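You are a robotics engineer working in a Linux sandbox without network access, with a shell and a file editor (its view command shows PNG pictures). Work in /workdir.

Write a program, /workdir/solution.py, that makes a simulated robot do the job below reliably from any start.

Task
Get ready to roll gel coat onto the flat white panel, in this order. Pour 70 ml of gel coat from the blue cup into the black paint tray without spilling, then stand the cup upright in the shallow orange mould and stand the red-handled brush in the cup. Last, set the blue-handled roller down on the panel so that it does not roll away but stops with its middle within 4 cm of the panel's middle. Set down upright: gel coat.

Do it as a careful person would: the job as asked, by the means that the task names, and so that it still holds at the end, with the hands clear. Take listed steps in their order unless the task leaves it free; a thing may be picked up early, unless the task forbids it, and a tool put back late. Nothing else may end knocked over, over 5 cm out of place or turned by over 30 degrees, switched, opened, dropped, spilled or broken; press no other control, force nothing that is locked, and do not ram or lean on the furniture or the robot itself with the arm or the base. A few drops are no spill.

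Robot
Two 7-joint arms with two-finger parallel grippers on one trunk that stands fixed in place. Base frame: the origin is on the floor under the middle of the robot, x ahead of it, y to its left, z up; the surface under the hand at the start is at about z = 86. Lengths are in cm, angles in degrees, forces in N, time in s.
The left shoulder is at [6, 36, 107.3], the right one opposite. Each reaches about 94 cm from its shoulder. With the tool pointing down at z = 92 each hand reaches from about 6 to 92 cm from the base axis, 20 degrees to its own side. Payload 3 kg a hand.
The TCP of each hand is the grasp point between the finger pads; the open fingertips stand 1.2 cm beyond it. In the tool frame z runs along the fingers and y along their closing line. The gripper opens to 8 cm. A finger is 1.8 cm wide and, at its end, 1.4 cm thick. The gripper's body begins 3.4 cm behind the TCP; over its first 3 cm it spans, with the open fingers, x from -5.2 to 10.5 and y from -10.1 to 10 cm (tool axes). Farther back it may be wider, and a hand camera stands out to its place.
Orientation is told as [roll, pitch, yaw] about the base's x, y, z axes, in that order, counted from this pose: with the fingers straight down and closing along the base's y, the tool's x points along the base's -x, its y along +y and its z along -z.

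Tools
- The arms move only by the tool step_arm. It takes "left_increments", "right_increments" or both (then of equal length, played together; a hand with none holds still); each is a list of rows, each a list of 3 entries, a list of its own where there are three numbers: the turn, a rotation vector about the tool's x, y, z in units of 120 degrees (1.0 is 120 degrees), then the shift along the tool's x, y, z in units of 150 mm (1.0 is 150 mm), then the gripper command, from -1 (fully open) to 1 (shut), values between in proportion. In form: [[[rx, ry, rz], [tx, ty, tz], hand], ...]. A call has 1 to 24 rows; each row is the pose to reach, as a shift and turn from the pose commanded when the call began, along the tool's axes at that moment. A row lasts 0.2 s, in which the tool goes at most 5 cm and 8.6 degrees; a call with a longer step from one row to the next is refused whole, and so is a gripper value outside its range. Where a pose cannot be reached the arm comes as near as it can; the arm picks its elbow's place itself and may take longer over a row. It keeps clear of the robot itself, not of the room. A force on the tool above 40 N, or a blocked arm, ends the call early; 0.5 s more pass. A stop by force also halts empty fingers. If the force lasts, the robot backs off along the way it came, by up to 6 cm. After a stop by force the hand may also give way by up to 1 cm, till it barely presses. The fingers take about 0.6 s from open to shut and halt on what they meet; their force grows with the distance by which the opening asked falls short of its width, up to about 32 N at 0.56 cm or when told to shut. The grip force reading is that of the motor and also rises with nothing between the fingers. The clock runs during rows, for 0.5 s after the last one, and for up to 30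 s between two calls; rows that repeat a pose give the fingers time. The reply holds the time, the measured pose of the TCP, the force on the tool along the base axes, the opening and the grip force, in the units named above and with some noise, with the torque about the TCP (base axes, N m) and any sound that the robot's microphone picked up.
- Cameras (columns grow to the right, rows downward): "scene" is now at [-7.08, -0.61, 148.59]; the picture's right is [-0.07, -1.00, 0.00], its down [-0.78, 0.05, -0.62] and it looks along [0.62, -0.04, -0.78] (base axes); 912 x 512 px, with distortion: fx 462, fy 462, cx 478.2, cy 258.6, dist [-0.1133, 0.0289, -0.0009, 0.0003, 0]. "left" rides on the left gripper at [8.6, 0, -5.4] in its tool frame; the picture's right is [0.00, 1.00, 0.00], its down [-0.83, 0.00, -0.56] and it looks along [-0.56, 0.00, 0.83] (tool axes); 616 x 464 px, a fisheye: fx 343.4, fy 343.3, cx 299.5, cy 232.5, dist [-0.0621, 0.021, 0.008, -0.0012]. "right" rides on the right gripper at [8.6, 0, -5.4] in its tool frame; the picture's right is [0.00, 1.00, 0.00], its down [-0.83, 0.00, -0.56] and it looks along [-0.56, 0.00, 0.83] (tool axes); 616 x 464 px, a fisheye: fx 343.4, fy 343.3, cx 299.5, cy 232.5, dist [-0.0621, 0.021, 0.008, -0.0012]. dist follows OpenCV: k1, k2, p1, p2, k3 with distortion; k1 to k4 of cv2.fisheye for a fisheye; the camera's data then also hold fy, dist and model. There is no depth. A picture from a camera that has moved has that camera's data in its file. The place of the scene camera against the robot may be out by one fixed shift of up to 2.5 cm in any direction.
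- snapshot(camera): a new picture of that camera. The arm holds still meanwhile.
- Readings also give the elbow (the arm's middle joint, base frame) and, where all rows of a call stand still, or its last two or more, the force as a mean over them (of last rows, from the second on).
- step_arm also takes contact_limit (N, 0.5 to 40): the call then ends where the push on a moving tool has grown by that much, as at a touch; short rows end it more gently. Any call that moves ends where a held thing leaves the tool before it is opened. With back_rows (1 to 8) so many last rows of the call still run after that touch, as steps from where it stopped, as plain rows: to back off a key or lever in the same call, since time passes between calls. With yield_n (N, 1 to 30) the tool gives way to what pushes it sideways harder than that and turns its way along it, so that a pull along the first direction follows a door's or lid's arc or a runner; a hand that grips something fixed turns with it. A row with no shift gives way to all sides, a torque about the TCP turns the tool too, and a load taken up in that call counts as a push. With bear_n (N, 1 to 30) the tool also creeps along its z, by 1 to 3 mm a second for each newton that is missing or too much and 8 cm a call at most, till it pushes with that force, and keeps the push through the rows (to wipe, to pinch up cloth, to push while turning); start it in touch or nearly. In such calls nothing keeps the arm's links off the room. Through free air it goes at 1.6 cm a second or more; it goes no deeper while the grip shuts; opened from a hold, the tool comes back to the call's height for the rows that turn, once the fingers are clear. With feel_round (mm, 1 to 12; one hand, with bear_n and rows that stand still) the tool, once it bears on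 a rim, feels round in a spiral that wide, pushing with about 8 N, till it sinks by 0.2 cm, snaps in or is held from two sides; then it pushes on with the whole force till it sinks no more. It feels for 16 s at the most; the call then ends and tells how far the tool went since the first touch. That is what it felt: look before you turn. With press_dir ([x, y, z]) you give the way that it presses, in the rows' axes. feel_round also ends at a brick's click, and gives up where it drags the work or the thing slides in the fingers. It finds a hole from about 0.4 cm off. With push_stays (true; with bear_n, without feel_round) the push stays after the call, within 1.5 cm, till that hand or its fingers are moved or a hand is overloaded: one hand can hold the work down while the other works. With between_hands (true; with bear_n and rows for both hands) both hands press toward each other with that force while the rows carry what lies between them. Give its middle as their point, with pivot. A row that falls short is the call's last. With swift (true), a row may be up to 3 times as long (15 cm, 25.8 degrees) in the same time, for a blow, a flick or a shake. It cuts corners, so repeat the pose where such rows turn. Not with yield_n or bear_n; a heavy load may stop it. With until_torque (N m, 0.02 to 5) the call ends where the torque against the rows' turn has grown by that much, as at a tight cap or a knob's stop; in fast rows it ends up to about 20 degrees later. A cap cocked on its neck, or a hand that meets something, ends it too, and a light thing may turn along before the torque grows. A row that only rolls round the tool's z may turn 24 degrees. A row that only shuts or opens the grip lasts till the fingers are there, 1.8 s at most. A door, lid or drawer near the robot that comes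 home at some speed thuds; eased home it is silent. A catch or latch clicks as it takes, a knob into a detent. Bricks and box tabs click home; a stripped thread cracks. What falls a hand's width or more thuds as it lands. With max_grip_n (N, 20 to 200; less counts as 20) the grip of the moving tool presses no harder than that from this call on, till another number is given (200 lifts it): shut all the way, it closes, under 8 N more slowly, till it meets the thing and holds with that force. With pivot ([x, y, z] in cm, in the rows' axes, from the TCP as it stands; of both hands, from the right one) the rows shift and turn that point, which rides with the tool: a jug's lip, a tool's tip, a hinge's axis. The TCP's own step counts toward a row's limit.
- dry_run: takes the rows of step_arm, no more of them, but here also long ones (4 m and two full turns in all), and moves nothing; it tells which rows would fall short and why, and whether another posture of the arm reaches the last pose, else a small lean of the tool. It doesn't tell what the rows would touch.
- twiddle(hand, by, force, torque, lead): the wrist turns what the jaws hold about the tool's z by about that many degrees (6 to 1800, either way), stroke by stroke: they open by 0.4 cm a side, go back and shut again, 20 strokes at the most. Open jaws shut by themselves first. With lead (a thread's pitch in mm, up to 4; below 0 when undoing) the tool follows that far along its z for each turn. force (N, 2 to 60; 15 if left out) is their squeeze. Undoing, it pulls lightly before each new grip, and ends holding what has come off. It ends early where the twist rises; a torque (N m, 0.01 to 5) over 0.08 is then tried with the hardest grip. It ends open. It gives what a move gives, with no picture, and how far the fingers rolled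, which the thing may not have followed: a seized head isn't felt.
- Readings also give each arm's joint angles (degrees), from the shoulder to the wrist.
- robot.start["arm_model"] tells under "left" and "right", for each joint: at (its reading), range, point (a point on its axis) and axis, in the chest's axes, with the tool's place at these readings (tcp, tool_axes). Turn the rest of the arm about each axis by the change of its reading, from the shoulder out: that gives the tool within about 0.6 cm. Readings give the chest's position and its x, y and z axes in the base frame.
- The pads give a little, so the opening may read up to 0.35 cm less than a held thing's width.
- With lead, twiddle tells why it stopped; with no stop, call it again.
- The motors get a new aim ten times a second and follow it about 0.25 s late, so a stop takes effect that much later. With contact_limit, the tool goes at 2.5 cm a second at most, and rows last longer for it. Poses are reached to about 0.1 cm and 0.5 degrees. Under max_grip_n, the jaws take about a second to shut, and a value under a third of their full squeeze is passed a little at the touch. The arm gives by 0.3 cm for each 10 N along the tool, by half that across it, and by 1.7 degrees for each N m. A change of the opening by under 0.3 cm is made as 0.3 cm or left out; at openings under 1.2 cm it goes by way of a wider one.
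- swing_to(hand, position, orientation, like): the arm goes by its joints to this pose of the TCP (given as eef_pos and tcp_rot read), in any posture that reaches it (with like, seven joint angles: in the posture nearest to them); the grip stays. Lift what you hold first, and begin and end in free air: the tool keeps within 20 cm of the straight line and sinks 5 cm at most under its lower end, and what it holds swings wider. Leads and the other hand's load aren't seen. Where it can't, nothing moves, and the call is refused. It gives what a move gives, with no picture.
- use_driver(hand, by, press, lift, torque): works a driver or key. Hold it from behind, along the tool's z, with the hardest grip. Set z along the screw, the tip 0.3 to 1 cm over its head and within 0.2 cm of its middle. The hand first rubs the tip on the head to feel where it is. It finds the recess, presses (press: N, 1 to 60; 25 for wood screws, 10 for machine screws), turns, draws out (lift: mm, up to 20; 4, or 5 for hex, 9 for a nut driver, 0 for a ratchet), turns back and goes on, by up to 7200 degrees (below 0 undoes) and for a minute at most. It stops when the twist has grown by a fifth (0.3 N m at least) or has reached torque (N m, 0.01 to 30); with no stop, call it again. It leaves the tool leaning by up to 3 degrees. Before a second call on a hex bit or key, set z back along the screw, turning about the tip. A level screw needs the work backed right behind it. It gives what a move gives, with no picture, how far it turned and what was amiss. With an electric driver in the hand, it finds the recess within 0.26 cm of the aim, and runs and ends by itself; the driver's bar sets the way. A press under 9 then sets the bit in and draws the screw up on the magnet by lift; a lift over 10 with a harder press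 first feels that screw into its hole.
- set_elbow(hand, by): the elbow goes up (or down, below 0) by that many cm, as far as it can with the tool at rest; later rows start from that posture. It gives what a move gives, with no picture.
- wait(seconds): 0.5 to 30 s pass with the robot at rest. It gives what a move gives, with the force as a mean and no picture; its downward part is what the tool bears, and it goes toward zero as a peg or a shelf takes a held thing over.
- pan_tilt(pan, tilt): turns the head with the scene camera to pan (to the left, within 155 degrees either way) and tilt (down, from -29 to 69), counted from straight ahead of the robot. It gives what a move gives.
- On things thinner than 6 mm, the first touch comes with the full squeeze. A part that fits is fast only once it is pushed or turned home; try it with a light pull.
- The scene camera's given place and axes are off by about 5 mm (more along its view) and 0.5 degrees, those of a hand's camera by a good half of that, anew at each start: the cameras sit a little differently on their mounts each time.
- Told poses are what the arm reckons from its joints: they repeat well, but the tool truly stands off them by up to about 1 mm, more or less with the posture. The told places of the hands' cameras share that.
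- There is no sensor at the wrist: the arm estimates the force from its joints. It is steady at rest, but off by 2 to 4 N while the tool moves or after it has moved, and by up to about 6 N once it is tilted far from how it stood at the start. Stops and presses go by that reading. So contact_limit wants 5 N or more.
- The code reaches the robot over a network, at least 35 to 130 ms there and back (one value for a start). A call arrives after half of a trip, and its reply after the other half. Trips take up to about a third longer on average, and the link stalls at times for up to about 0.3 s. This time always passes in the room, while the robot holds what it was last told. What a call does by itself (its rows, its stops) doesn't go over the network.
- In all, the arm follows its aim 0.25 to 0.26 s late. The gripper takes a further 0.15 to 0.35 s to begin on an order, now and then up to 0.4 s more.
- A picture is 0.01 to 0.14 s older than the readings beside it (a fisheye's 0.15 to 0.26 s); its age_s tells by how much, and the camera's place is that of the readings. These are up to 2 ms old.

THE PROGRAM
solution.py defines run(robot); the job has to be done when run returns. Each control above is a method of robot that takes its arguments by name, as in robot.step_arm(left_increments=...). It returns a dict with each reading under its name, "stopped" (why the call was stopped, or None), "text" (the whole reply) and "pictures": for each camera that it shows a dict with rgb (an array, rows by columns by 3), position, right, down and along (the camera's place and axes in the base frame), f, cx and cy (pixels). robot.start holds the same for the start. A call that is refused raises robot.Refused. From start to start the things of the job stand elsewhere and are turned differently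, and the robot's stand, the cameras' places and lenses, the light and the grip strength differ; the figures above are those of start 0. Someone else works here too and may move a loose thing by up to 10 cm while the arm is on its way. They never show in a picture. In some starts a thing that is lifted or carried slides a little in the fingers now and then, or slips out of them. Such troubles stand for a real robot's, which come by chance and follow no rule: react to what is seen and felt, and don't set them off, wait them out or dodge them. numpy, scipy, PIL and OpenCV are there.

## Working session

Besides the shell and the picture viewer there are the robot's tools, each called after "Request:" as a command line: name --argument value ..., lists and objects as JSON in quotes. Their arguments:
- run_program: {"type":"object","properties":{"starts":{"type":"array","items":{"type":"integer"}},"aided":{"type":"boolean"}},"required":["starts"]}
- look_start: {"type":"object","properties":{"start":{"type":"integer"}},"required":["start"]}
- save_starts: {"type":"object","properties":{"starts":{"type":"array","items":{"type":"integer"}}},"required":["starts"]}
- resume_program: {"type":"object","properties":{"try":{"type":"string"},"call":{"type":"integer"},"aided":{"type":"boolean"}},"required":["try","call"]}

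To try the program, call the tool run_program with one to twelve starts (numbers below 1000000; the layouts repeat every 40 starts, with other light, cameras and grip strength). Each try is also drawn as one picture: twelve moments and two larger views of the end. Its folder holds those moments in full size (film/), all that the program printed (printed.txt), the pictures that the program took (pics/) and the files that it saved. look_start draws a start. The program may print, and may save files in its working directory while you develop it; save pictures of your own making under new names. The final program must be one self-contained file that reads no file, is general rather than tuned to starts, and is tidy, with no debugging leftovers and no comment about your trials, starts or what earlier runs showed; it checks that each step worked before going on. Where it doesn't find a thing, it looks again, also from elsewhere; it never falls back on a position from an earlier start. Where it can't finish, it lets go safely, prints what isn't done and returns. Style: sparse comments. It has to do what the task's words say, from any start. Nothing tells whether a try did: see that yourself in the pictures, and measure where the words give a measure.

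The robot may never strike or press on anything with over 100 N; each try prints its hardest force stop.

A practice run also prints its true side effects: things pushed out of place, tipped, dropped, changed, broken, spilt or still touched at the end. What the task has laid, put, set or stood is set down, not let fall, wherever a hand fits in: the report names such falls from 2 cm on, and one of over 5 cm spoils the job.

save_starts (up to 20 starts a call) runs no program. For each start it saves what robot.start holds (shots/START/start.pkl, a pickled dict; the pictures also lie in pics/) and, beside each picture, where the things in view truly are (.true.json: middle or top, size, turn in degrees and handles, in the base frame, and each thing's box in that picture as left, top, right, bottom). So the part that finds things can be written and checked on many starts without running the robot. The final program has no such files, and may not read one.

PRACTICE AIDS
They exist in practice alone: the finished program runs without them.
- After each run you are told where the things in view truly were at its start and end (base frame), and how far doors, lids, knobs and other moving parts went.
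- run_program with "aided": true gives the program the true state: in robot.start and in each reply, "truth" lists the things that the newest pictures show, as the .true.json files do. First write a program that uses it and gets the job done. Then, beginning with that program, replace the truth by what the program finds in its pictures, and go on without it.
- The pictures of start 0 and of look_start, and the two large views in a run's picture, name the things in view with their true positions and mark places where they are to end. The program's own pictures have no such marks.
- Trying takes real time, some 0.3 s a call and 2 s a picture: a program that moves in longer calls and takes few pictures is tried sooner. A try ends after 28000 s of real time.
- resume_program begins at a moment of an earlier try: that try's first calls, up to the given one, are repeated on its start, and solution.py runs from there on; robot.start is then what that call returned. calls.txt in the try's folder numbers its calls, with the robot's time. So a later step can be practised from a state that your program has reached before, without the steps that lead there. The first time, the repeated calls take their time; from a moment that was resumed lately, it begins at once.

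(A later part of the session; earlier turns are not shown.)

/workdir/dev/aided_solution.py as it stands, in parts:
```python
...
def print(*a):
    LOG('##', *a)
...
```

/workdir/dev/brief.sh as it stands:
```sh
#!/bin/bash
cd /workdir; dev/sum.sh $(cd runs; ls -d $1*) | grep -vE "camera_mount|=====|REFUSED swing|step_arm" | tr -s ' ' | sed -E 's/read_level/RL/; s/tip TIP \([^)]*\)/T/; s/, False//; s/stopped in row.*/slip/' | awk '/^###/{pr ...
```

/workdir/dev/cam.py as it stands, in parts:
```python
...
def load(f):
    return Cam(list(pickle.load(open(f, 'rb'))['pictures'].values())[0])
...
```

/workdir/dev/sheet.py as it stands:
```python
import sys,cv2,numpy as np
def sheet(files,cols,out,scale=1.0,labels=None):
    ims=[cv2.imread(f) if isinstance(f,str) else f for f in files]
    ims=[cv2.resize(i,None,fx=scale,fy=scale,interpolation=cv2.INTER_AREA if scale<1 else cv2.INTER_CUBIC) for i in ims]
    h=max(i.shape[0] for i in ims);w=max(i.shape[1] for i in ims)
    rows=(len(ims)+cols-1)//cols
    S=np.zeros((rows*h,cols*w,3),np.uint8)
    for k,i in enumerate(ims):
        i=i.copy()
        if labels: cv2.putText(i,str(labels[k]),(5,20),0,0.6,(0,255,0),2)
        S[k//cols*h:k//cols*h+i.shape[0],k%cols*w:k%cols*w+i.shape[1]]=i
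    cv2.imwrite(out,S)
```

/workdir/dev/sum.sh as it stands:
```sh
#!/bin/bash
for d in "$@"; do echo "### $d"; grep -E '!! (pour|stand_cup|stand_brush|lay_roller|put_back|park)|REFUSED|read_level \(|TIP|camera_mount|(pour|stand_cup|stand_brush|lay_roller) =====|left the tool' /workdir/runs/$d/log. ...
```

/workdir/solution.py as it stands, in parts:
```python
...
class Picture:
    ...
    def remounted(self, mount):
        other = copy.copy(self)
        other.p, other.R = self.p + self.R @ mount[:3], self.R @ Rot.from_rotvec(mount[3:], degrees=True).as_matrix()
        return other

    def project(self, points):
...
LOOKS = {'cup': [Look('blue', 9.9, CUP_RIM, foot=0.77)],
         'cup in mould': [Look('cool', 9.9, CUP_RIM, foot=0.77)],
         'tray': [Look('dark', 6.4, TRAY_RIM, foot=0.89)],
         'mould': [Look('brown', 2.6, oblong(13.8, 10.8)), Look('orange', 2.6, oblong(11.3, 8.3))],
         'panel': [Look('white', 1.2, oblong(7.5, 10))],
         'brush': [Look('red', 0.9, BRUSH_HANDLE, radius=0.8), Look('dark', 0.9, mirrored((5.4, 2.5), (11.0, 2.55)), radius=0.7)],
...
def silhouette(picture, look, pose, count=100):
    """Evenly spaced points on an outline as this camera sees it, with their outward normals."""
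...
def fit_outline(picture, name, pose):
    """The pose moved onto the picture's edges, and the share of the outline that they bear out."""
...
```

View /workdir/runs/020_start17/film.png

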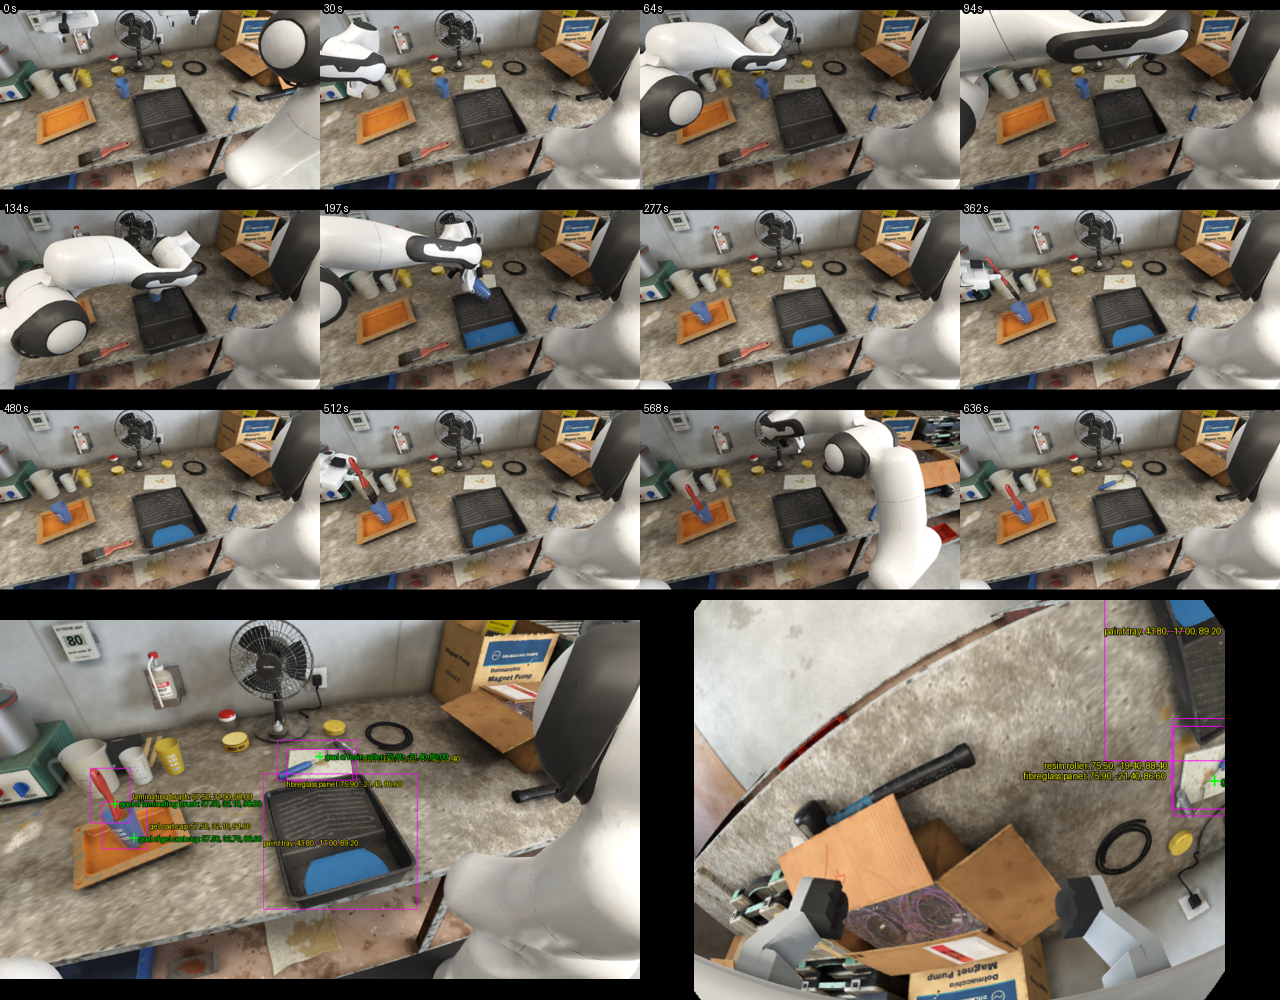

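```bash
cd /workdir; awk '/^\[ *(29[0-9]|3[0-9][0-9]|4[0-5][0-9])\./' runs/020_start17/log.txt | cut -c1-260 | head -120
```

```text
[ 290.5 #177]    step_arm l 1 play<move<pick<pick_handle [34.36  8.95 90.33] [ -6   3  55 142 -18  59 -20] F [1.3 1.4 0.6] w 4.61 
[ 292.2 #178]    step_arm l 6 play<move<pick<pick_handle [34.38  9.03 87.65] [ -8   9  56 142 -25  57 -14] F [1.3 0.5 1.2] w 4.61 
[ 294.4 #179]    step_arm l 6 play<set_jaws<pick<pick_handle [34.38  9.02 87.64] [ -8   9  56 142 -25  57 -14] F [1.4 0.3 1.1] w 2.26 
[ 296.2 #180]    step_arm l 7 play<move<pick<pick_handle [34.37  9.01 94.15] [ -8  -6  57 141  -9  63 -28] F [0.2 1.2 1.3] w 0.0 stopped in row 7 (left hand): the held thing left the tool; the commanded pose is now the measured one
[ 296.2 #180] !! pick Trouble stopped in row 7 (left hand): the held thing left the tool; the commanded pose is now the measured one
[ 296.2 #180] !! stand_brush Trouble stopped in row 7 (left hand): the held thing left the tool; the commanded pose is now the measured one
[ 299.9 #182]    step_arm l 8 play<move<rise<put_back [ 34.36   9.01 106.05] [ -2 -21  49 133   0  80 -40] F [ 1.  -0.6  0.5] w 0.0 
[ 302.3 #183]    step_arm l 6 play<set_jaws<put_back [ 34.36   9.02 106.05] [ -3 -21  49 133   0  80 -40] F [ 0.8 -0.6  0.8] w 7.95 
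[ 302.3 #183] put_back ===== None (0.0s)
[ 307.4 #185]    step_arm l 22 play<go<park [ 31.86  68.02 126.01] [-48 -26  -3 117  -1  89 -20] F [-0.1 -0.1  0.4] w 7.95 
[ 307.4 #185] go left k 0 cost 0.00 best 0.00 n 1 / 1 tool [-150.1    0.1    0.2] (0.0s)
[ 310.7 #187]    step_arm r 6 play<set_jaws<put_back [ 31.99 -67.98 125.97] [-49 -26  -1 117   0  89 -21] F [ 0.  -0.1 -0.1] w 8.0 
[ 310.7 #187] put_back ===== None (0.0s)
[ 315.9 #189]    step_arm l 22 play<go<view<locate [ 57.87  28.25 118.12] [-10   5  28  96 -22  99 -45] F [1.8 1.1 1.5] w 7.95 
[ 316.7 #190]    step_arm l 1 play<go<view<locate [ 59.8   27.81 118.32] [-13  10  33  90 -24 101 -45] F [1.6 0.  1.4] w 7.95 
[ 316.7 #190] go left k 60 cost 0.61 best 0.57 n 128 / 133 tool [115.8  26.9   0.2] (0.0s)
[ 318.6 #191]    swing_to l 0 straighten<view<locate<stand_brush [ 59.83  27.8  118.34] [ 15   8   2  91 -20 100 -48] F [1.1 0.  1.2] w 7.95 
[ 319.6 #193] snap 37 left locate-view
[ 319.6 #193] search cup in mould [(0.92, 57.8, 32.5, 0.0), (0.14, 45.6, 34.8, 0.0), (0.13, 47.7, 27.1, 0.0)] (0.0s)
[ 319.6 #193] spot cup in mould [58.81 33.2  86.6   0.  ] {'centre': [57.7, 32.5, 91.6], 'yaw': -118.0, 'tilt': 0} (0.1s)
[ 322.4 #195]    step_arm l 10 play<go<view<locate [ 32.95   7.82 109.98] [ 34 -18  20 132 -14  84 -44] F [0.9 1.2 1.9] w 7.95 
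[ 322.4 #195] go left k 60 cost 0.92 best 0.92 n 121 / 133 tool [80.1 27.1 -0.3] (0.0s)
[ 323.8 #196]    swing_to l 0 straighten<view<locate<stand_brush [ 32.91   7.78 109.98] [ 54 -17   1 132 -18  86 -40] F [0.8 0.7 0.6] w 7.95 
[ 324.8 #198] snap 38 left locate-view
[ 324.8 #198] search brush [(0.97, 34.0, 12.1, 98.6), (0.53, 35.5, 2.9, 279.4), (0.36, 36.8, -2.7, 282.3)] (0.1s)
[ 324.8 #198] spot brush [34.04 12.05 86.   98.57] {'centre': [34.0, 12.2, 86.8], 'yaw': 99.0, 'tilt': 0} (0.1s)
[ 330.2 #200]    step_arm l 22 play<go<park<use [ 51.19  57.53 122.98] [ 16  -9 -37 102  -8  92 -24] F [-1.1 -1.7 -0.9] w 7.95 
[ 332.7 #201]    step_arm l 9 play<go<park<use [ 31.95  67.9  126.03] [ -2 -34 -35 116 -19  92  -2] F [-1.6  1.2 -0.4] w 7.95 
[ 332.7 #201] go left k 0 cost 0.00 best 0.00 n 1 / 1 tool [-149.9   -0.3   -0.1] (0.0s)
[ 334.8 #202]    swing_to l 0 straighten<park<use<stand_brush [ 31.94  67.89 126.05] [-50 -26   0 117   0  88 -21] F [-1.   0.3  0.8] w 7.95 
[ 334.8 #203] snap 39 scene stand_brush-cup_from_head
[ 334.8 #203] search cup in mould [(0.77, 58.0, 33.9, 0.0), (0.29, 55.3, 17.6, 0.0), (0.25, 52.3, 30.0, 0.0)] (0.0s)
[ 337.7 #204]    step_arm l 6 play<set_jaws<pick<pick_handle [ 31.94  67.92 126.03] [-50 -26  -1 117   0  88 -21] F [-1.4  0.7  1. ] w 4.55 
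[ 342.7 #206]    step_arm l 22 play<go<pick<pick_handle [ 34.56   8.41 101.29] [ -4 -15  52 136  -3  74 -35] F [0.9 2.5 1. ] w 4.55 
[ 342.7 #206] go left k 2 cost 3.13 best 3.13 n 5 / 5 tool [98.4 25.3  0.3] (0.0s)
[ 343.8 #208] snap 40 left pick_handle-pick
[ 343.8 #208] search brush [(0.98, 34.1, 12.1, 98.4), (0.31, 35.6, 5.3, 86.2), (0.23, 27.4, 17.5, 137.9)] (0.1s)
[ 343.8 #208] follow brush True [34.07 12.07 86.   98.42] {'centre': [34.0, 12.2, 86.8], 'yaw': 99.0, 'tilt': 0} (0.1s)
[ 345.8 #209]    step_arm l 6 play<move<pick<pick_handle [34.69  8.33 90.56] [ -6   4  55 141 -19  60 -19] F [-1.6  1.3  0.9] w 4.55 
[ 346.8 #211] snap 41 left pick_handle-pick
[ 346.8 #211] search brush [(0.99, 34.1, 12.1, 98.4), (0.45, 34.5, 5.3, 113.3), (0.3, 35.6, 19.7, 82.9)] (0.1s)
[ 346.8 #211] follow brush True [34.09 12.14 86.   98.42] {'centre': [34.0, 12.2, 86.8], 'yaw': 99.0, 'tilt': 0} (0.1s)
[ 347.8 #212]    step_arm l 1 play<move<pick<pick_handle [34.61  8.44 90.36] [ -6   4  55 141 -19  60 -19] F [-1.4  1.9  1. ] w 4.55 
[ 349.6 #213]    step_arm l 6 play<move<pick<pick_handle [34.67  8.31 87.65] [ -7  11  56 141 -26  58 -13] F [-0.6  1.7  1.5] w 4.55 
[ 351.7 #214]    step_arm l 6 play<set_jaws<pick<pick_handle [34.68  8.3  87.62] [ -7  11  56 141 -26  58 -13] F [-0.9  1.4  1. ] w 2.29 
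[ 353.7 #215]    step_arm l 7 play<move<pick<pick_handle [34.57  8.35 94.62] [ -8  -5  58 140 -10  64 -27] F [ 1.4  0.2 -1.6] w 2.29 
[ 353.7 #215] pick ===== True (0.5s)
[ 358.8 #217]    step_arm l 22 play<go<stand_brush [ 53.11  18.8  114.57] [-14 -20  24 131  38  58 -78] F [-2.6  2.8 -3.2] w 2.26 
[ 361.1 #218]    step_arm l 9 play<go<stand_brush [ 58.56  33.83 114.62] [ -14  -11    0  133   74   67 -115] F [-2.5  1.7 -1.8] w 2.26 
[ 361.1 #218] go left k 8 cost 1.66 best 1.64 n 9 / 19 tool [118.3 -65.2   1.3] (0.1s)
[ 362.2 #220] snap 42 left stand_brush
[ 362.2 #220] held_brush [ 0.36 -0.65  0.05] pitch 6.669696972031263 mid [ 59.17  32.58 110.74] dir [ 0.05 -0.1  -0.99] {'centre': [59.1, 32.5, 110.8], 'yaw': -70.0, 'tilt': 97} (0.1s)
[ 362.2 #221] snap 43 scene stand_brush-cup_from_head
[ 362.2 #221] search cup in mould [(0.78, 58.1, 34.0, 0.0), (0.28, 55.2, 17.6, 0.0), (0.25, 52.4, 30.2, 0.0)] (0.0s)
[ 364.1 #222]    step_arm l 5 play<move<stand_brush [ 58.45  34.02 112.44] [ -14  -11    2  133   69   64 -113] F [-1.6  1.7 -1.2] w 2.26 
[ 365.2 #224] snap 44 left stand_brush
[ 365.2 #224] held_brush [ 0.05 -0.06 -0.03] pitch 0.8923068236616192 mid [ 58.93  33.15 108.48] dir [-0.01  0.01 -1.  ] {'centre': [58.8, 33.1, 108.5], 'yaw': -94.0, 'tilt': 91} (0.1s)
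[ 365.2 #225] snap 45 scene stand_brush-cup_from_head
[ 365.2 #225] search cup in mould [(0.78, 58.4, 34.1, 0.0), (0.28, 55.2, 17.6, 0.0), (0.25, 52.3, 30.2, 0.0)] (0.0s)
[ 367.1 #226]    step_arm l 5 play<move<stand_brush [ 58.28  34.13 111.51] [ -14  -10    1  134   70   62 -115] F [-2.2  2.5 -1.1] w 2.26 stopped in row 4 (left hand): the force on the tool changed by as much as was asked; the commanded pose now lies on the ro
[ 368.1 #227]    step_arm l 17 play<move<lower<stand_brush [ 58.3   34.14 111.5 ] [ -14  -10    1  134   70   62 -115] F [-1.8  1.  -0.5] w 2.26 stopped in row 2 (left hand): the force on the tool changed by as much as was asked; the commanded pose now lies on
[ 368.1 #227] !! stand_brush Trouble the brush does not go into the cup
[ 370.8 #229]    step_arm l 3 play<move<rise<put_back [ 58.28  34.03 115.01] [ -14  -13    1  132   68   64 -111] F [-1.4 -0.6 -2.7] w 2.26 
[ 375.9 #231]    step_arm l 22 play<go<put_back [ 43.03   2.66 106.42] [ -3   3  50 115 -14  81 -29] F [ 1.5  1.5 -0.3] w 2.26 
[ 379.0 #232]    step_arm l 13 play<go<put_back [34.63  8.33 94.58] [ -5  -5  54 140 -10  64 -26] F [1.1 0.8 2. ] w 2.26 
[ 379.0 #232] go left k 0 cost 0.00 best 0.00 n 1 / 1 tool [98.9 24.8  0.1] (0.1s)
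[ 381.8 #233]    step_arm l 11 play<move<lower<put_back [34.65  8.34 89.15] [ -5   7  53 141 -21  59 -17] F [-1.6  0.3 -0.5] w 2.26 
[ 384.5 #234]    step_arm l 22 play<move<lower<put_back [34.68  8.33 88.34] [ -4   9  52 141 -24  59 -15] F [-0.4  0.5 -0.1] w 2.26 stopped in row 11 (left hand): the force on the tool changed by as much as was asked; the commanded pose now lies on the row's l
[ 386.0 #235]    step_arm l 15 play<move<lower<put_back [34.71  8.33 88.23] [ -4   9  52 141 -24  58 -15] F [0.3 0.1 0. ] w 2.26 stopped in row 5 (left hand): the force on the tool changed by as much as was asked; the commanded pose now lies on the row's line,
[ 388.1 #236]    step_arm l 6 play<set_jaws<release<put_back [34.7   8.33 88.23] [ -4   9  52 141 -24  58 -15] F [0.1 0.3 0.9] w 4.58 
[ 389.3 #237]    step_arm l 3 play<move<release<put_back [34.64  8.4  90.54] [ -5   4  54 141 -18  60 -20] F [1.  0.6 0. ] w 4.58 
[ 392.0 #238]    step_arm l 11 play<move<rise<put_back [ 34.64   8.41 106.01] [  0 -19  47 132  -2  80 -38] F [-0.3  1.8 -0.5] w 4.58 
[ 394.2 #239]    step_arm l 6 play<set_jaws<put_back [ 34.63   8.41 106.01] [  0 -19  47 132  -2  80 -38] F [-0.5  1.6 -0.4] w 7.97 
[ 394.2 #239] put_back ===== None (0.1s)
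[ 399.3 #241]    step_arm l 22 play<go<park [ 32.15  68.05 125.96] [-47 -25  -3 117  -1  89 -20] F [-0.8  2.8  0.3] w 7.97 
[ 399.3 #241] go left k 0 cost 0.00 best 0.00 n 1 / 1 tool [-150.     0.1    0.2] (0.0s)
[ 402.6 #243]    step_arm r 6 play<set_jaws<put_back [ 31.98 -67.96 125.96] [-49 -26  -2 117   0  89 -21] F [-1.3  0.6 -0.4] w 8.0 
[ 402.6 #243] put_back ===== None (0.0s)
[ 407.7 #245]    step_arm l 22 play<go<view<locate [ 55.84  31.45 118.67] [-12  -4  26 106 -20  91 -58] F [0.3 0.4 1.3] w 7.97 
[ 408.8 #246]    step_arm l 3 play<go<view<locate [ 59.81  28.31 118.4 ] [-10   4  28  97 -25  93 -58] F [0.4 2.  0.2] w 7.97 
[ 408.8 #246] go left k 53 cost 0.56 best 0.56 n 123 / 133 tool [102.3  27.   -0.3] (0.0s)
[ 410.5 #247]    swing_to l 0 straighten<view<locate<stand_brush [ 59.81  28.26 118.39] [ 14   4   3  98 -24  92 -59] F [1.9 1.1 0.1] w 7.97 
[ 411.5 #249] snap 46 left locate-view
[ 411.5 #249] search cup in mould [(0.82, 57.6, 32.3, 0.0), (0.13, 45.2, 36.0, 0.0), (0.13, 47.8, 26.5, 0.0)] (0.1s)
[ 411.5 #249] spot cup in mould [57.61 32.27 86.6   0.  ] {'centre': [57.7, 32.5, 91.6], 'yaw': -118.0, 'tilt': 0} (0.1s)
[ 414.6 #251]    step_arm l 11 play<go<view<locate [ 31.95   7.58 110.01] [ 38 -23  19 137 -17  79 -56] F [2.5 1.8 0.9] w 7.97 
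[ 414.6 #251] go left k 53 cost 0.95 best 0.90 n 122 / 133 tool [64.6 26.9  0. ] (0.0s)
[ 416.0 #252]    swing_to l 0 straighten<view<locate<stand_brush [ 31.98   7.62 109.99] [ 60 -21  -1 136 -23  82 -50] F [0.6 1.2 0.1] w 7.97 
[ 417.1 #254] snap 47 left locate-view
[ 417.1 #254] search brush [(0.97, 34.1, 11.9, 97.7), (0.57, 35.6, 2.8, 281.1), (0.44, 35.9, -2.5, 277.0)] (0.1s)
[ 417.1 #254] spot brush [34.11 11.89 86.   97.66] {'centre': [34.1, 12.1, 86.8], 'yaw': 98.0, 'tilt': 0} (0.2s)
[ 422.4 #256]    step_arm l 22 play<go<park<use [ 51.96  55.71 122.75] [ 21  -9 -39 102  -9  92 -28] F [-0.5  0.1  1.2] w 7.97 
[ 425.0 #257]    step_arm l 10 play<go<park<use [ 32.02  67.99 126.02] [  1 -35 -36 116 -20  92  -1] F [-0.4  1.4 -2.1] w 7.97 
[ 425.0 #257] go left k 0 cost 0.00 best 0.00 n 1 / 1 tool [-150.    -0.5   -0.2] (0.1s)
[ 427.2 #258]    swing_to l 0 straighten<park<use<stand_brush [ 32.06  67.99 126.  ] [-50 -26  -1 117   0  88 -21] F [-2.7  0.9  0.4] w 7.97 
[ 427.2 #259] snap 48 scene stand_brush-cup_from_head
[ 427.2 #259] search cup in mould [(0.71, 57.7, 33.7, 0.0), (0.29, 55.4, 17.6, 0.0), (0.26, 52.3, 30.0, 0.0)] (0.0s)
[ 429.9 #260]    step_arm l 6 play<set_jaws<pick<pick_handle [ 32.04  67.99 126.01] [-50 -26  -1 117   0  88 -21] F [-2.7  0.9  0.3] w 4.58 
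[ 435.0 #262]    step_arm l 22 play<go<pick<pick_handle [ 34.72   8.18 101.39] [ -4 -15  52 136  -3  74 -35] F [0.6 0.7 1.2] w 4.58 
[ 435.0 #262] go left k 2 cost 3.13 best 3.13 n 5 / 5 tool [97.8 25.2  0. ] (0.1s)
[ 436.1 #264] snap 49 left pick_handle-pick
[ 436.1 #264] search brush [(0.98, 34.1, 11.9, 97.6), (0.31, 35.6, 4.9, 85.1), (0.22, 27.4, 17.4, 138.1)] (0.1s)
[ 436.1 #264] follow brush True [34.12 11.87 86.   97.65] {'centre': [34.1, 12.1, 86.8], 'yaw': 98.0, 'tilt': 0} (0.1s)
[ 438.0 #265]    step_arm l 6 play<move<pick<pick_handle [34.62  8.13 90.64] [ -6   4  55 140 -19  60 -20] F [ 1.9 -0.5  1. ] w 4.58 
[ 439.1 #267] snap 50 left pick_handle-pick
[ 439.1 #267] search brush [(0.99, 34.1, 12.0, 97.7), (0.41, 35.6, 4.5, 81.8), (0.27, 35.7, 19.6, 82.0)] (0.1s)
[ 439.1 #267] follow brush True [34.14 11.97 86.   97.74] {'centre': [34.1, 12.1, 86.8], 'yaw': 98.0, 'tilt': 0} (0.1s)
[ 440.0 #268]    step_arm l 1 play<move<pick<pick_handle [34.64  8.15 90.27] [ -6   5  55 140 -20  60 -19] F [ 1.7 -0.3  1.4] w 4.58 
[ 441.8 #269]    step_arm l 6 play<move<pick<pick_handle [34.65  8.18 87.66] [ -7  11  56 141 -26  58 -14] F [1.4 0.3 1.8] w 4.58 
[ 443.9 #270]    step_arm l 6 play<set_jaws<pick<pick_handle [34.7   8.21 87.66] [ -7  11  56 141 -26  58 -14] F [1.8 0.8 2. ] w 2.29 
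[ 445.8 #271]    step_arm l 7 play<move<pick<pick_handle [34.57  8.18 94.46] [ -8  -5  58 140 -11  64 -27] F [2.2 0.3 0.2] w 0.0 stopped in row 7 (left hand): the held thing left the tool; the commanded pose is now the measured one
[ 445.8 #271] !! pick Trouble stopped in row 7 (left hand): the held thing left the tool; the commanded pose is now the measured one
[ 445.8 #271] !! stand_brush Trouble stopped in row 7 (left hand): the held thing left the tool; the commanded pose is now the measured one
[ 449.5 #273]    step_arm l 8 play<move<rise<put_back [ 34.55   8.17 105.99] [ -3 -20  50 132  -1  80 -39] F [1.5 2.4 1.8] w 0.0 
[ 451.8 #274]    step_arm l 6 play<set_jaws<put_back [ 34.56   8.18 106.02] [ -3 -19  50 132  -1  80 -39] F [1.7 1.8 2.3] w 8.0 
[ 451.8 #274] put_back ===== None (0.0s)
[ 456.9 #276]    step_arm l 22 play<go<park [ 32.12  68.04 126.02] [-48 -25  -2 116  -1  89 -20] F [-1.1 -0.3  1.9] w 8.0 
[ 456.9 #276] go left k 0 cost 0.00 best 0.00 n 1 / 1 tool [-150.2    0.2    0.2] (0.0s)
```

```bash
cd /workdir; for r in 013 014 015 017; do dev/brief.sh $r; done | cut -c1-400
```

```text
013_start0  RL (134.2) ; T 69.10 ; RL (72.5) ; T 70.16 ; RL (66.0) ; T 69.76 ; RL (65.7) ; T 70.01 ; RL (64.5) ; !! stand_brush Trouble slip; !! stand_brush Trouble slip; !! stand_brush Trouble the brush is no longer where it was; !! go Trouble slip; !! lay_roller Trouble slip;
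013_start1  RL (134.2) ; T 69.09 ; RL (75.9) ; T 70.75 ; RL (69.2) ; T 71.45 ; RL (66.0) ; T 71.10 ; RL (65.6) ;
013_start14  RL (134.2) ; T 69.10 ; RL (73.1) ; T 70.25 ; RL (69.2) ; T 71.45 ; RL (66.9) ; T 71.95 ; RL (63.6) ; !! lay_roller Trouble the right arm has no way there; !! lay_roller Trouble the right arm has no way there; !! lay_roller Trouble the right arm has no way there; !! lay_roller Trouble the right arm has no way there; !! lay_roller Trouble the right arm has no way there; !! lay_roller Tr
013_start2  RL (134.7) ; T 69.00 ; RL (78.9) ; T 71.11 ; RL (70.9) ; T 72.06 ; RL (67.7) ; T 71.96 ; RL (67.8) ; T 72.86 ; RL (66.5, True) ; T 71.27 ; RL (64.4) ;
013_start3  RL (134.3) ; T 69.08 ; RL (72.6) ; T 70.14 ; RL (68.8) ; T 71.19 ; RL (66.0) ; T 71.09 ; RL (65.7) ; !! lay_roller Trouble the right arm has no way there; !! lay_roller Trouble the right arm has no way there; !! lay_roller Trouble the right arm has no way there; !! lay_roller Trouble the right arm has no way there; !! lay_roller Trouble the right arm has no way there; !! lay_roller Tro
013_start5  RL (134.2) ; T 69.09 ; RL (74.7) ; T 70.55 ; RL (66.8) ; T 70.25 ; RL (66.6) ; T 70.70 ; RL (66.4) ; T 71.20 ; RL (65.9) ; T 71.55 ; RL (65.5) ;

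014_start14  RL (134.4) ; T 69.31 ; RL (75.7) ; T 71.70 ; RL (73.8, True) ; T 69.31 ; RL (71.1) ; T 70.84 ; RL (65.3) ; !! lay_roller Trouble the panel is no longer where it was; !! put_back Trouble the right arm fell short; !! put_back Trouble the right arm fell short; !! put_back Trouble the right arm fell short;
014_start15  RL (134.7) ; T 69.25 ; RL (75.3) ; T 71.51 ; RL (70.5) ; T 72.87 ; RL (67.5) ; T 73.66 ; RL (64.7, True) ; !! lay_roller Trouble the panel is no longer where it was; !! lay_roller Trouble the panel is no longer where it was; !! lay_roller Trouble the panel is no longer where it was; !! lay_roller Trouble the panel is no longer where it was; !! lay_roller Trouble the panel is no longer
014_start18  RL (134.7) ; T 69.26 ; RL (76.4) ; T 71.73 ; RL (65.4) ;
014_start3  RL (133.8) ; T 69.43 ; RL (70.7) ; T 70.99 ; RL (66.3) ; T 71.73 ; RL (63.4) ; !! lay_roller Trouble the panel is no longer where it was; !! lay_roller Trouble the panel is no longer where it was; !! lay_roller Trouble the panel is no longer where it was; !! lay_roller Trouble the panel is no longer where it was; !! lay_roller Trouble the panel is no longer where it was; !! lay_roller 
014_start4  RL (134.1) ; T 69.38 ; RL (83.0) ; T 72.63 ; RL (64.1) ; !! go Trouble slip; !! stand_brush Trouble slip;
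014_start7  RL (134.2) ; T 69.35 ; RL (128.2, True) ; T 69.35 ; RL (75.2) ; T 71.68 ; RL (66.8) ; T 72.44 ; RL (64.4) ; !! go Trouble slip; !! lay_roller Trouble slip; !! pick Trouble slip; !! lay_roller Trouble slip;

015_start10  RL (134.3) ; T 69.33 ; RL (72.1) ; T 71.08 ; RL (63.6) ;
015_start11  RL (134.5) ; T 69.29 ; RL (73.3) ; T 71.22 ; RL (64.7) ; !! pick Trouble slip; !! lay_roller Trouble slip;
015_start12  RL (133.9) ; T 69.42 ; RL (72.5) ; T 71.31 ; RL (62.8) ;
015_start13  RL (134.1) ; T 69.38 ; RL (73.8) ; T 71.49 ; RL (63.3) ;
015_start16  RL (134.5) ; T 69.30 ; RL (74.5) ; T 71.47 ; RL (63.0) ;
015_start6  RL (133.5) ; T 69.48 ; RL (73.9) ; T 71.70 ; RL (61.6) ;
015_start8  RL (134.3) ; T 69.33 ; RL (73.7) ; T 71.37 ; RL (65.6) ;
015_start9  !! pick Trouble slip; !! pour Trouble slip; RL (134.7) ; T 69.26 ; RL (76.1) ; T 71.68 ; RL (62.7) ;

017_start44  !! pick Trouble slip; !! pour Trouble slip; RL (131.7) ; T 69.84 ; RL (59.9) ;
017_start50  RL (134.1) ; T 69.37 ; RL (72.8) ; T 71.29 ; RL (65.1) ;
```

```bash
cd /workdir; cat dev/show3.py; ls runs/020_start17 | head -80; grep -h "spot cup in mould\|follow cup in mould" runs/01[3-7]*/log.txt runs/020*/log.txt | cut -c1-170
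```

```text
import sys,pickle,cv2,glob; sys.path.insert(0,'/workdir/dev')
from sheet import *
def f_of(D,n): return sorted(glob.glob(f'/workdir/runs/{D}/{int(n):02d}_*.pkl'))[0]
def pic(D,n): return list(pickle.load(open(f_of(D,n),'rb'))['pictures'].values())[0]['rgb'][:,:,::-1]
if __name__=='__main__':
    cols,scale=int(sys.argv[1]),float(sys.argv[2]); ims=[];labs=[]
    for a in sys.argv[3:]:
        D,ns=a.split(':')
        for n in ns.split(','): ims.append(pic(D,n)); labs.append(D[4:]+' '+f_of(D,n).split('/')[-1][:-4])
    sheet(ims,cols,'/workdir/dev/a.png',scale,labs)
01_.pkl
02_calibrate-view.pkl
03_calibrate-view.pkl
04_calibrate-view.pkl
05_locate-view.pkl
06_locate-view.pkl
07_locate-view.pkl
08_take_cup-pick.pkl
09_take_cup-pick.pkl
10_take_cup-pick.pkl
11_locate-view.pkl
12_locate-view.pkl
13_locate-view.pkl
14_take_cup-pick.pkl
15_take_cup-pick.pkl
16_take_cup-pick.pkl
17_take_cup-gauge.pkl
18_pour-over_tray.pkl
19_read_level-gauge.pkl
20_read_level-gauge.pkl
21_read_level-gauge.pkl
22_tip-gauge.pkl
23_read_level-gauge.pkl
24_read_level-gauge.pkl
25_tip-gauge.pkl
26_read_level-gauge.pkl
27_read_level-gauge.pkl
28_stand_cup-gauge.pkl
29_stand_cup.pkl
30_stand_cup.pkl
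31_stand_cup.pkl
32_locate-view.pkl
33_locate-view.pkl
34_stand_brush-cup_from_head.pkl
35_pick_handle-pick.pkl
36_pick_handle-pick.pkl
37_locate-view.pkl
38_locate-view.pkl
39_stand_brush-cup_from_head.pkl
40_pick_handle-pick.pkl
41_pick_handle-pick.pkl
42_stand_brush.pkl
43_stand_brush-cup_from_head.pkl
44_stand_brush.pkl
45_stand_brush-cup_from_head.pkl
46_locate-view.pkl
47_locate-view.pkl
48_stand_brush-cup_from_head.pkl
49_pick_handle-pick.pkl
50_pick_handle-pick.pkl
51_locate-view.pkl
52_locate-view.pkl
53_stand_brush-cup_from_head.pkl
54_pick_handle-pick.pkl
55_pick_handle-pick.pkl
56_stand_brush.pkl
57_stand_brush-cup_from_head.pkl
58_stand_brush.pkl
59_stand_brush-cup_from_head.pkl
60_stand_brush.pkl
61_stand_brush.pkl
62_calibrate-view.pkl
63_calibrate-view.pkl
64_calibrate-view.pkl
65_locate-view.pkl
66_locate-view.pkl
67_pick_handle-pick.pkl
68_pick_handle-pick.pkl
69_lay_roller.pkl
70_locate-view.pkl
calls.txt
film
film.png
log.txt
pics
printed.txt
solution.py
[ 276.3 #145] follow cup in mould True [59.64 35.02 86.6   0.  ] {'centre': [59.6, 35.1, 91.6], 'yaw': 164.0, 'tilt': 0} (0.1s)
[ 280.0 #149] spot cup in mould [59.63 35.05 86.6   0.  ] {'centre': [59.6, 35.1, 91.6], 'yaw': 164.0, 'tilt': 0} (0.1s)
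[ 341.9 #186] spot cup in mould [59.64 35.06 86.6   0.  ] {'centre': [59.6, 35.1, 91.6], 'yaw': 164.0, 'tilt': 0} (0.1s)
[ 401.7 #222] spot cup in mould [59.64 35.05 86.6   0.  ] {'centre': [59.6, 35.1, 91.6], 'yaw': 164.0, 'tilt': 0} (0.1s)
[ 452.9 #253] spot cup in mould [59.63 35.07 86.6   0.  ] {'centre': [59.6, 35.1, 91.6], 'yaw': 164.0, 'tilt': 0} (0.1s)
[ 244.2 #130] follow cup in mould True [55.99 29.99 86.6   0.  ] {'centre': [55.9, 30.0, 91.6], 'yaw': -99.0, 'tilt': 0} (0.1s)
[ 247.6 #134] spot cup in mould [55.94 29.97 86.6   0.  ] {'centre': [55.9, 30.0, 91.6], 'yaw': -99.0, 'tilt': 0} (0.1s)
[ 274.4 #131] follow cup in mould True [76.5 35.1 86.6  0. ] {'centre': [76.5, 35.1, 91.6], 'yaw': -103.0, 'tilt': 0} (0.1s)
[ 278.1 #135] spot cup in mould [76.52 35.1  86.6   0.  ] {'centre': [76.5, 35.1, 91.6], 'yaw': -103.0, 'tilt': 0} (0.1s)
[ 355.4 #164] follow cup in mould True [64.47 27.44 86.6   0.  ] {'centre': [64.5, 27.5, 91.6], 'yaw': 30.0, 'tilt': 0} (0.1s)
[ 358.6 #168] spot cup in mould [64.45 27.47 86.6   0.  ] {'centre': [64.5, 27.5, 91.6], 'yaw': 30.0, 'tilt': 0} (0.1s)
[ 245.8 #129] follow cup in mould True [65.24 18.28 86.6   0.  ] {'centre': [65.2, 18.2, 91.6], 'yaw': -99.0, 'tilt': 0} (0.1s)
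[ 248.9 #133] spot cup in mould [65.27 18.28 86.6   0.  ] {'centre': [65.2, 18.2, 91.6], 'yaw': -99.0, 'tilt': 0} (0.1s)
[ 314.1 #158] follow cup in mould True [58.32 40.36 86.6   0.  ] {'centre': [58.3, 40.4, 91.6], 'yaw': -32.0, 'tilt': 0} (0.1s)
[ 317.4 #162] spot cup in mould [58.28 40.37 86.6   0.  ] {'centre': [58.3, 40.4, 91.6], 'yaw': -32.0, 'tilt': 0} (0.1s)
[ 285.8 #147] follow cup in mould True [76.51 34.85 86.6   0.  ] {'centre': [76.5, 34.9, 91.6], 'yaw': -102.0, 'tilt': 0} (0.0s)
[ 291.6 #152] spot cup in mould [76.54 34.85 86.6   0.  ] {'centre': [76.5, 34.9, 91.6], 'yaw': -102.0, 'tilt': 0} (0.1s)
[ 270.7 #148] follow cup in mould True [53.69 25.64 86.6   0.  ] {'centre': [53.7, 25.7, 91.6], 'yaw': -129.0, 'tilt': 0} (0.1s)
[ 275.1 #153] spot cup in mould [53.63 25.63 86.6   0.  ] {'centre': [53.7, 25.7, 91.6], 'yaw': -129.0, 'tilt': 0} (0.1s)
[ 179.1 #113] follow cup in mould True [68.76 47.02 86.6   0.  ] {'centre': [68.8, 47.1, 91.6], 'yaw': 103.0, 'tilt': 0} (0.1s)
[ 182.5 #117] spot cup in mould [68.75 46.99 86.6   0.  ] {'centre': [68.8, 47.1, 91.6], 'yaw': 103.0, 'tilt': 0} (0.1s)
[ 218.5 #129] follow cup in mould True [65.25 18.23 86.6   0.  ] {'centre': [65.2, 18.2, 91.6], 'yaw': -100.0, 'tilt': 0} (0.1s)
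[ 223.6 #134] spot cup in mould [65.28 18.23 86.6   0.  ] {'centre': [65.2, 18.2, 91.6], 'yaw': -100.0, 'tilt': 0} (0.1s)
[ 192.6 #124] follow cup in mould True [61.58 25.09 86.6   0.  ] {'centre': [61.6, 25.2, 91.6], 'yaw': -100.0, 'tilt': 0} (0.1s)
[ 197.8 #129] spot cup in mould [61.56 25.08 86.6   0.  ] {'centre': [61.6, 25.2, 91.6], 'yaw': -100.0, 'tilt': 0} (0.1s)
[ 283.1 #182] spot cup in mould [61.57 25.1  86.6   0.  ] {'centre': [61.6, 25.2, 91.6], 'yaw': -100.0, 'tilt': 0} (0.1s)
[ 271.7 #147] follow cup in mould True [69.18 46.84 86.6   0.  ] {'centre': [69.1, 46.9, 91.6], 'yaw': 117.0, 'tilt': 0} (0.1s)
[ 275.1 #151] spot cup in mould [69.06 46.8  86.6   0.  ] {'centre': [69.1, 46.9, 91.6], 'yaw': 117.0, 'tilt': 0} (0.1s)
[ 176.5 #113] follow cup in mould True [66.49 24.85 86.6   0.  ] {'centre': [66.5, 24.9, 91.6], 'yaw': -73.0, 'tilt': 0} (0.0s)
[ 179.5 #117] spot cup in mould [66.49 24.88 86.6   0.  ] {'centre': [66.5, 24.9, 91.6], 'yaw': -73.0, 'tilt': 0} (0.0s)
[ 178.0 #111] follow cup in mould True [66.53 29.99 86.6   0.  ] {'centre': [66.5, 29.9, 91.6], 'yaw': 60.0, 'tilt': 0} (0.0s)
[ 181.0 #115] spot cup in mould [66.54 29.96 86.6   0.  ] {'centre': [66.5, 29.9, 91.6], 'yaw': 60.0, 'tilt': 0} (0.0s)
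[ 180.2 #113] follow cup in mould True [57.6  41.01 86.6   0.  ] {'centre': [57.5, 41.0, 91.6], 'yaw': -16.0, 'tilt': 0} (0.0s)
[ 185.2 #118] spot cup in mould [57.64 41.02 86.6   0.  ] {'centre': [57.5, 41.0, 91.6], 'yaw': -16.0, 'tilt': 0} (0.0s)
[ 181.4 #115] follow cup in mould True [61.56 34.85 86.6   0.  ] {'centre': [61.6, 34.9, 91.6], 'yaw': 86.0, 'tilt': 0} (0.0s)
[ 186.3 #120] spot cup in mould [61.53 34.86 86.6   0.  ] {'centre': [61.6, 34.9, 91.6], 'yaw': 86.0, 'tilt': 0} (0.0s)
[ 179.2 #112] follow cup in mould True [71.77 39.9  86.6   0.  ] {'centre': [71.7, 39.9, 91.6], 'yaw': -90.0, 'tilt': 0} (0.0s)
[ 182.3 #116] spot cup in mould [71.71 39.9  86.6   0.  ] {'centre': [71.7, 39.9, 91.6], 'yaw': -90.0, 'tilt': 0} (0.1s)
[ 187.2 #113] follow cup in mould True [54.1 25.3 86.6  0. ] {'centre': [54.1, 25.3, 91.6], 'yaw': 105.0, 'tilt': 0} (0.0s)
[ 190.7 #117] spot cup in mould [54.07 25.32 86.6   0.  ] {'centre': [54.1, 25.3, 91.6], 'yaw': 105.0, 'tilt': 0} (0.0s)
[ 188.9 #112] follow cup in mould True [56.7 34.8 86.6  0. ] {'centre': [56.6, 34.8, 91.6], 'yaw': 68.0, 'tilt': 0} (0.0s)
[ 195.2 #117] spot cup in mould [56.68 34.8  86.6   0.  ] {'centre': [56.6, 34.8, 91.6], 'yaw': 68.0, 'tilt': 0} (0.0s)
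[ 236.1 #159] follow cup in mould True [56.82 29.9  86.6   0.  ] {'centre': [56.7, 29.9, 91.6], 'yaw': 7.0, 'tilt': 0} (0.1s)
[ 239.3 #163] spot cup in mould [56.85 29.91 86.6   0.  ] {'centre': [56.7, 29.9, 91.6], 'yaw': 7.0, 'tilt': 0} (0.1s)
[ 269.7 #161] follow cup in mould True [61.37 24.95 86.6   0.  ] {'centre': [61.3, 25.0, 91.6], 'yaw': -86.0, 'tilt': 0} (0.1s)
[ 290.9 #171] spot cup in mould [61.32 25.06 86.6   0.  ] {'centre': [61.3, 25.0, 91.6], 'yaw': -86.0, 'tilt': 0} (0.1s)
[ 228.2 #130] follow cup in mould True [66.49 24.99 86.6   0.  ] {'centre': [66.5, 25.1, 91.6], 'yaw': -9.0, 'tilt': 0} (0.1s)
[ 255.2 #141] spot cup in mould [66.61 25.11 86.6   0.  ] {'centre': [66.5, 25.1, 91.6], 'yaw': -9.0, 'tilt': 0} (0.0s)
[ 257.9 #155] follow cup in mould True [57.78 32.37 86.6   0.  ] {'centre': [57.7, 32.5, 91.6], 'yaw': -118.0, 'tilt': 0} (0.1s)
[ 262.3 #159] spot cup in mould [57.68 32.33 86.6   0.  ] {'centre': [57.7, 32.5, 91.6], 'yaw': -118.0, 'tilt': 0} (0.1s)
[ 319.6 #193] spot cup in mould [58.81 33.2  86.6   0.  ] {'centre': [57.7, 32.5, 91.6], 'yaw': -118.0, 'tilt': 0} (0.1s)
[ 411.5 #249] spot cup in mould [57.61 32.27 86.6   0.  ] {'centre': [57.7, 32.5, 91.6], 'yaw': -118.0, 'tilt': 0} (0.1s)
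[ 469.0 #284] spot cup in mould [57.77 32.35 86.6   0.  ] {'centre': [57.7, 32.5, 91.6], 'yaw': -118.0, 'tilt': 0} (0.1s)
[ 190.8 #112] follow cup in mould True [61.93 17.53 86.6   0.  ] {'centre': [61.9, 17.6, 91.6], 'yaw': -30.0, 'tilt': 0} (0.0s)
[ 195.6 #117] spot cup in mould [61.9  17.52 86.6   0.  ] {'centre': [61.9, 17.6, 91.6], 'yaw': -30.0, 'tilt': 0} (0.1s)
[ 244.1 #138] follow cup in mould True [56.55 29.85 86.6   0.  ] {'centre': [56.5, 29.9, 91.6], 'yaw': 4.0, 'tilt': 0} (0.0s)
[ 250.2 #143] spot cup in mould [56.54 29.87 86.6   0.  ] {'centre': [56.5, 29.9, 91.6], 'yaw': 4.0, 'tilt': 0} (0.0s)
[ 306.7 #176] spot cup in mould [56.56 29.87 86.6   0.  ] {'centre': [56.5, 29.9, 91.6], 'yaw': 4.0, 'tilt': 0} (0.1s)
[ 229.5 #133] follow cup in mould True [56.88 29.77 86.6   0.  ] {'centre': [56.8, 29.8, 91.6], 'yaw': 4.0, 'tilt': 0} (0.1s)
[ 236.2 #138] spot cup in mould [56.92 29.81 86.6   0.  ] {'centre': [56.8, 29.8, 91.6], 'yaw': 4.0, 'tilt': 0} (0.0s)
```

```bash
cd /workdir; cat > dev/t_cm.py <<'EOF'
import sys,pickle,cv2,glob,numpy as np; sys.path.insert(0,'/workdir/dev'); sys.path.insert(0,'/workdir')
import solution as S
from sheet import sheet
np.set_printoptions(suppress=True,precision=2)
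ims=[];labs=[]
mount=np.array([-0.03,0.06,-0.44,-0.35,-0.02,0.07])
for n in (32,37,46,51):
    f=sorted(glob.glob(f'/workdir/runs/020_start17/{n:02d}_*.pkl'))[0]
    d=pickle.load(open(f,'rb')); P=S.Picture(d['pictures']['left']).remounted(mount)
    pose=np.array([57.7,32.5,86.6,0])
    c=P.project(pose[:3]+5*S.UP).astype(int)
    out=[]
    for k in range(3):
        s,pose2=S.fit_outline(P,'cup in mould',pose if k==0 else pose2); out.append((round(s,2),pose2[:2]))
    print(n,out)
    pts,_=S.silhouette(P,S.LOOKS['cup in mould'][0],pose)
    for im in (P.rgb[:,:,::-1].astype(np.uint8).copy(), cv2.cvtColor((P.maps['cool']*170).astype(np.uint8),cv2.COLOR_GRAY2BGR)):
        im=cv2.resize(im,None,fx=2,fy=2,interpolation=cv2.INTER_CUBIC)
        for u in P.project(pts)[::3]: cv2.circle(im,(int(u[0]*2+.5),int(u[1]*2+.5)),1,(0,255,0),-1)
        ims.append(im[2*c[1]-180:2*c[1]+180,2*c[0]-180:2*c[0]+180]); labs.append(str(n))
sheet(ims,4,'/workdir/dev/a.png',1,labs)
EOF
cd /tmp && python /workdir/dev/t_cm.py
```

```text
32 [(np.float32(0.94), array([57.68, 32.33])), (np.float32(0.94), array([57.69, 32.33])), (np.float32(0.94), array([57.68, 32.33]))]
37 [(np.float32(0.51), array([58.81, 33.2 ])), (np.float32(0.51), array([58.82, 33.2 ])), (np.float32(0.51), array([58.82, 33.2 ]))]
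46 [(np.float32(0.82), array([57.62, 32.26])), (np.float32(0.83), array([57.61, 32.27])), (np.float32(0.81), array([57.62, 32.26]))]
51 [(np.float32(0.94), array([57.77, 32.35])), (np.float32(0.94), array([57.77, 32.35])), (np.float32(0.94), array([57.77, 32.35]))]
```

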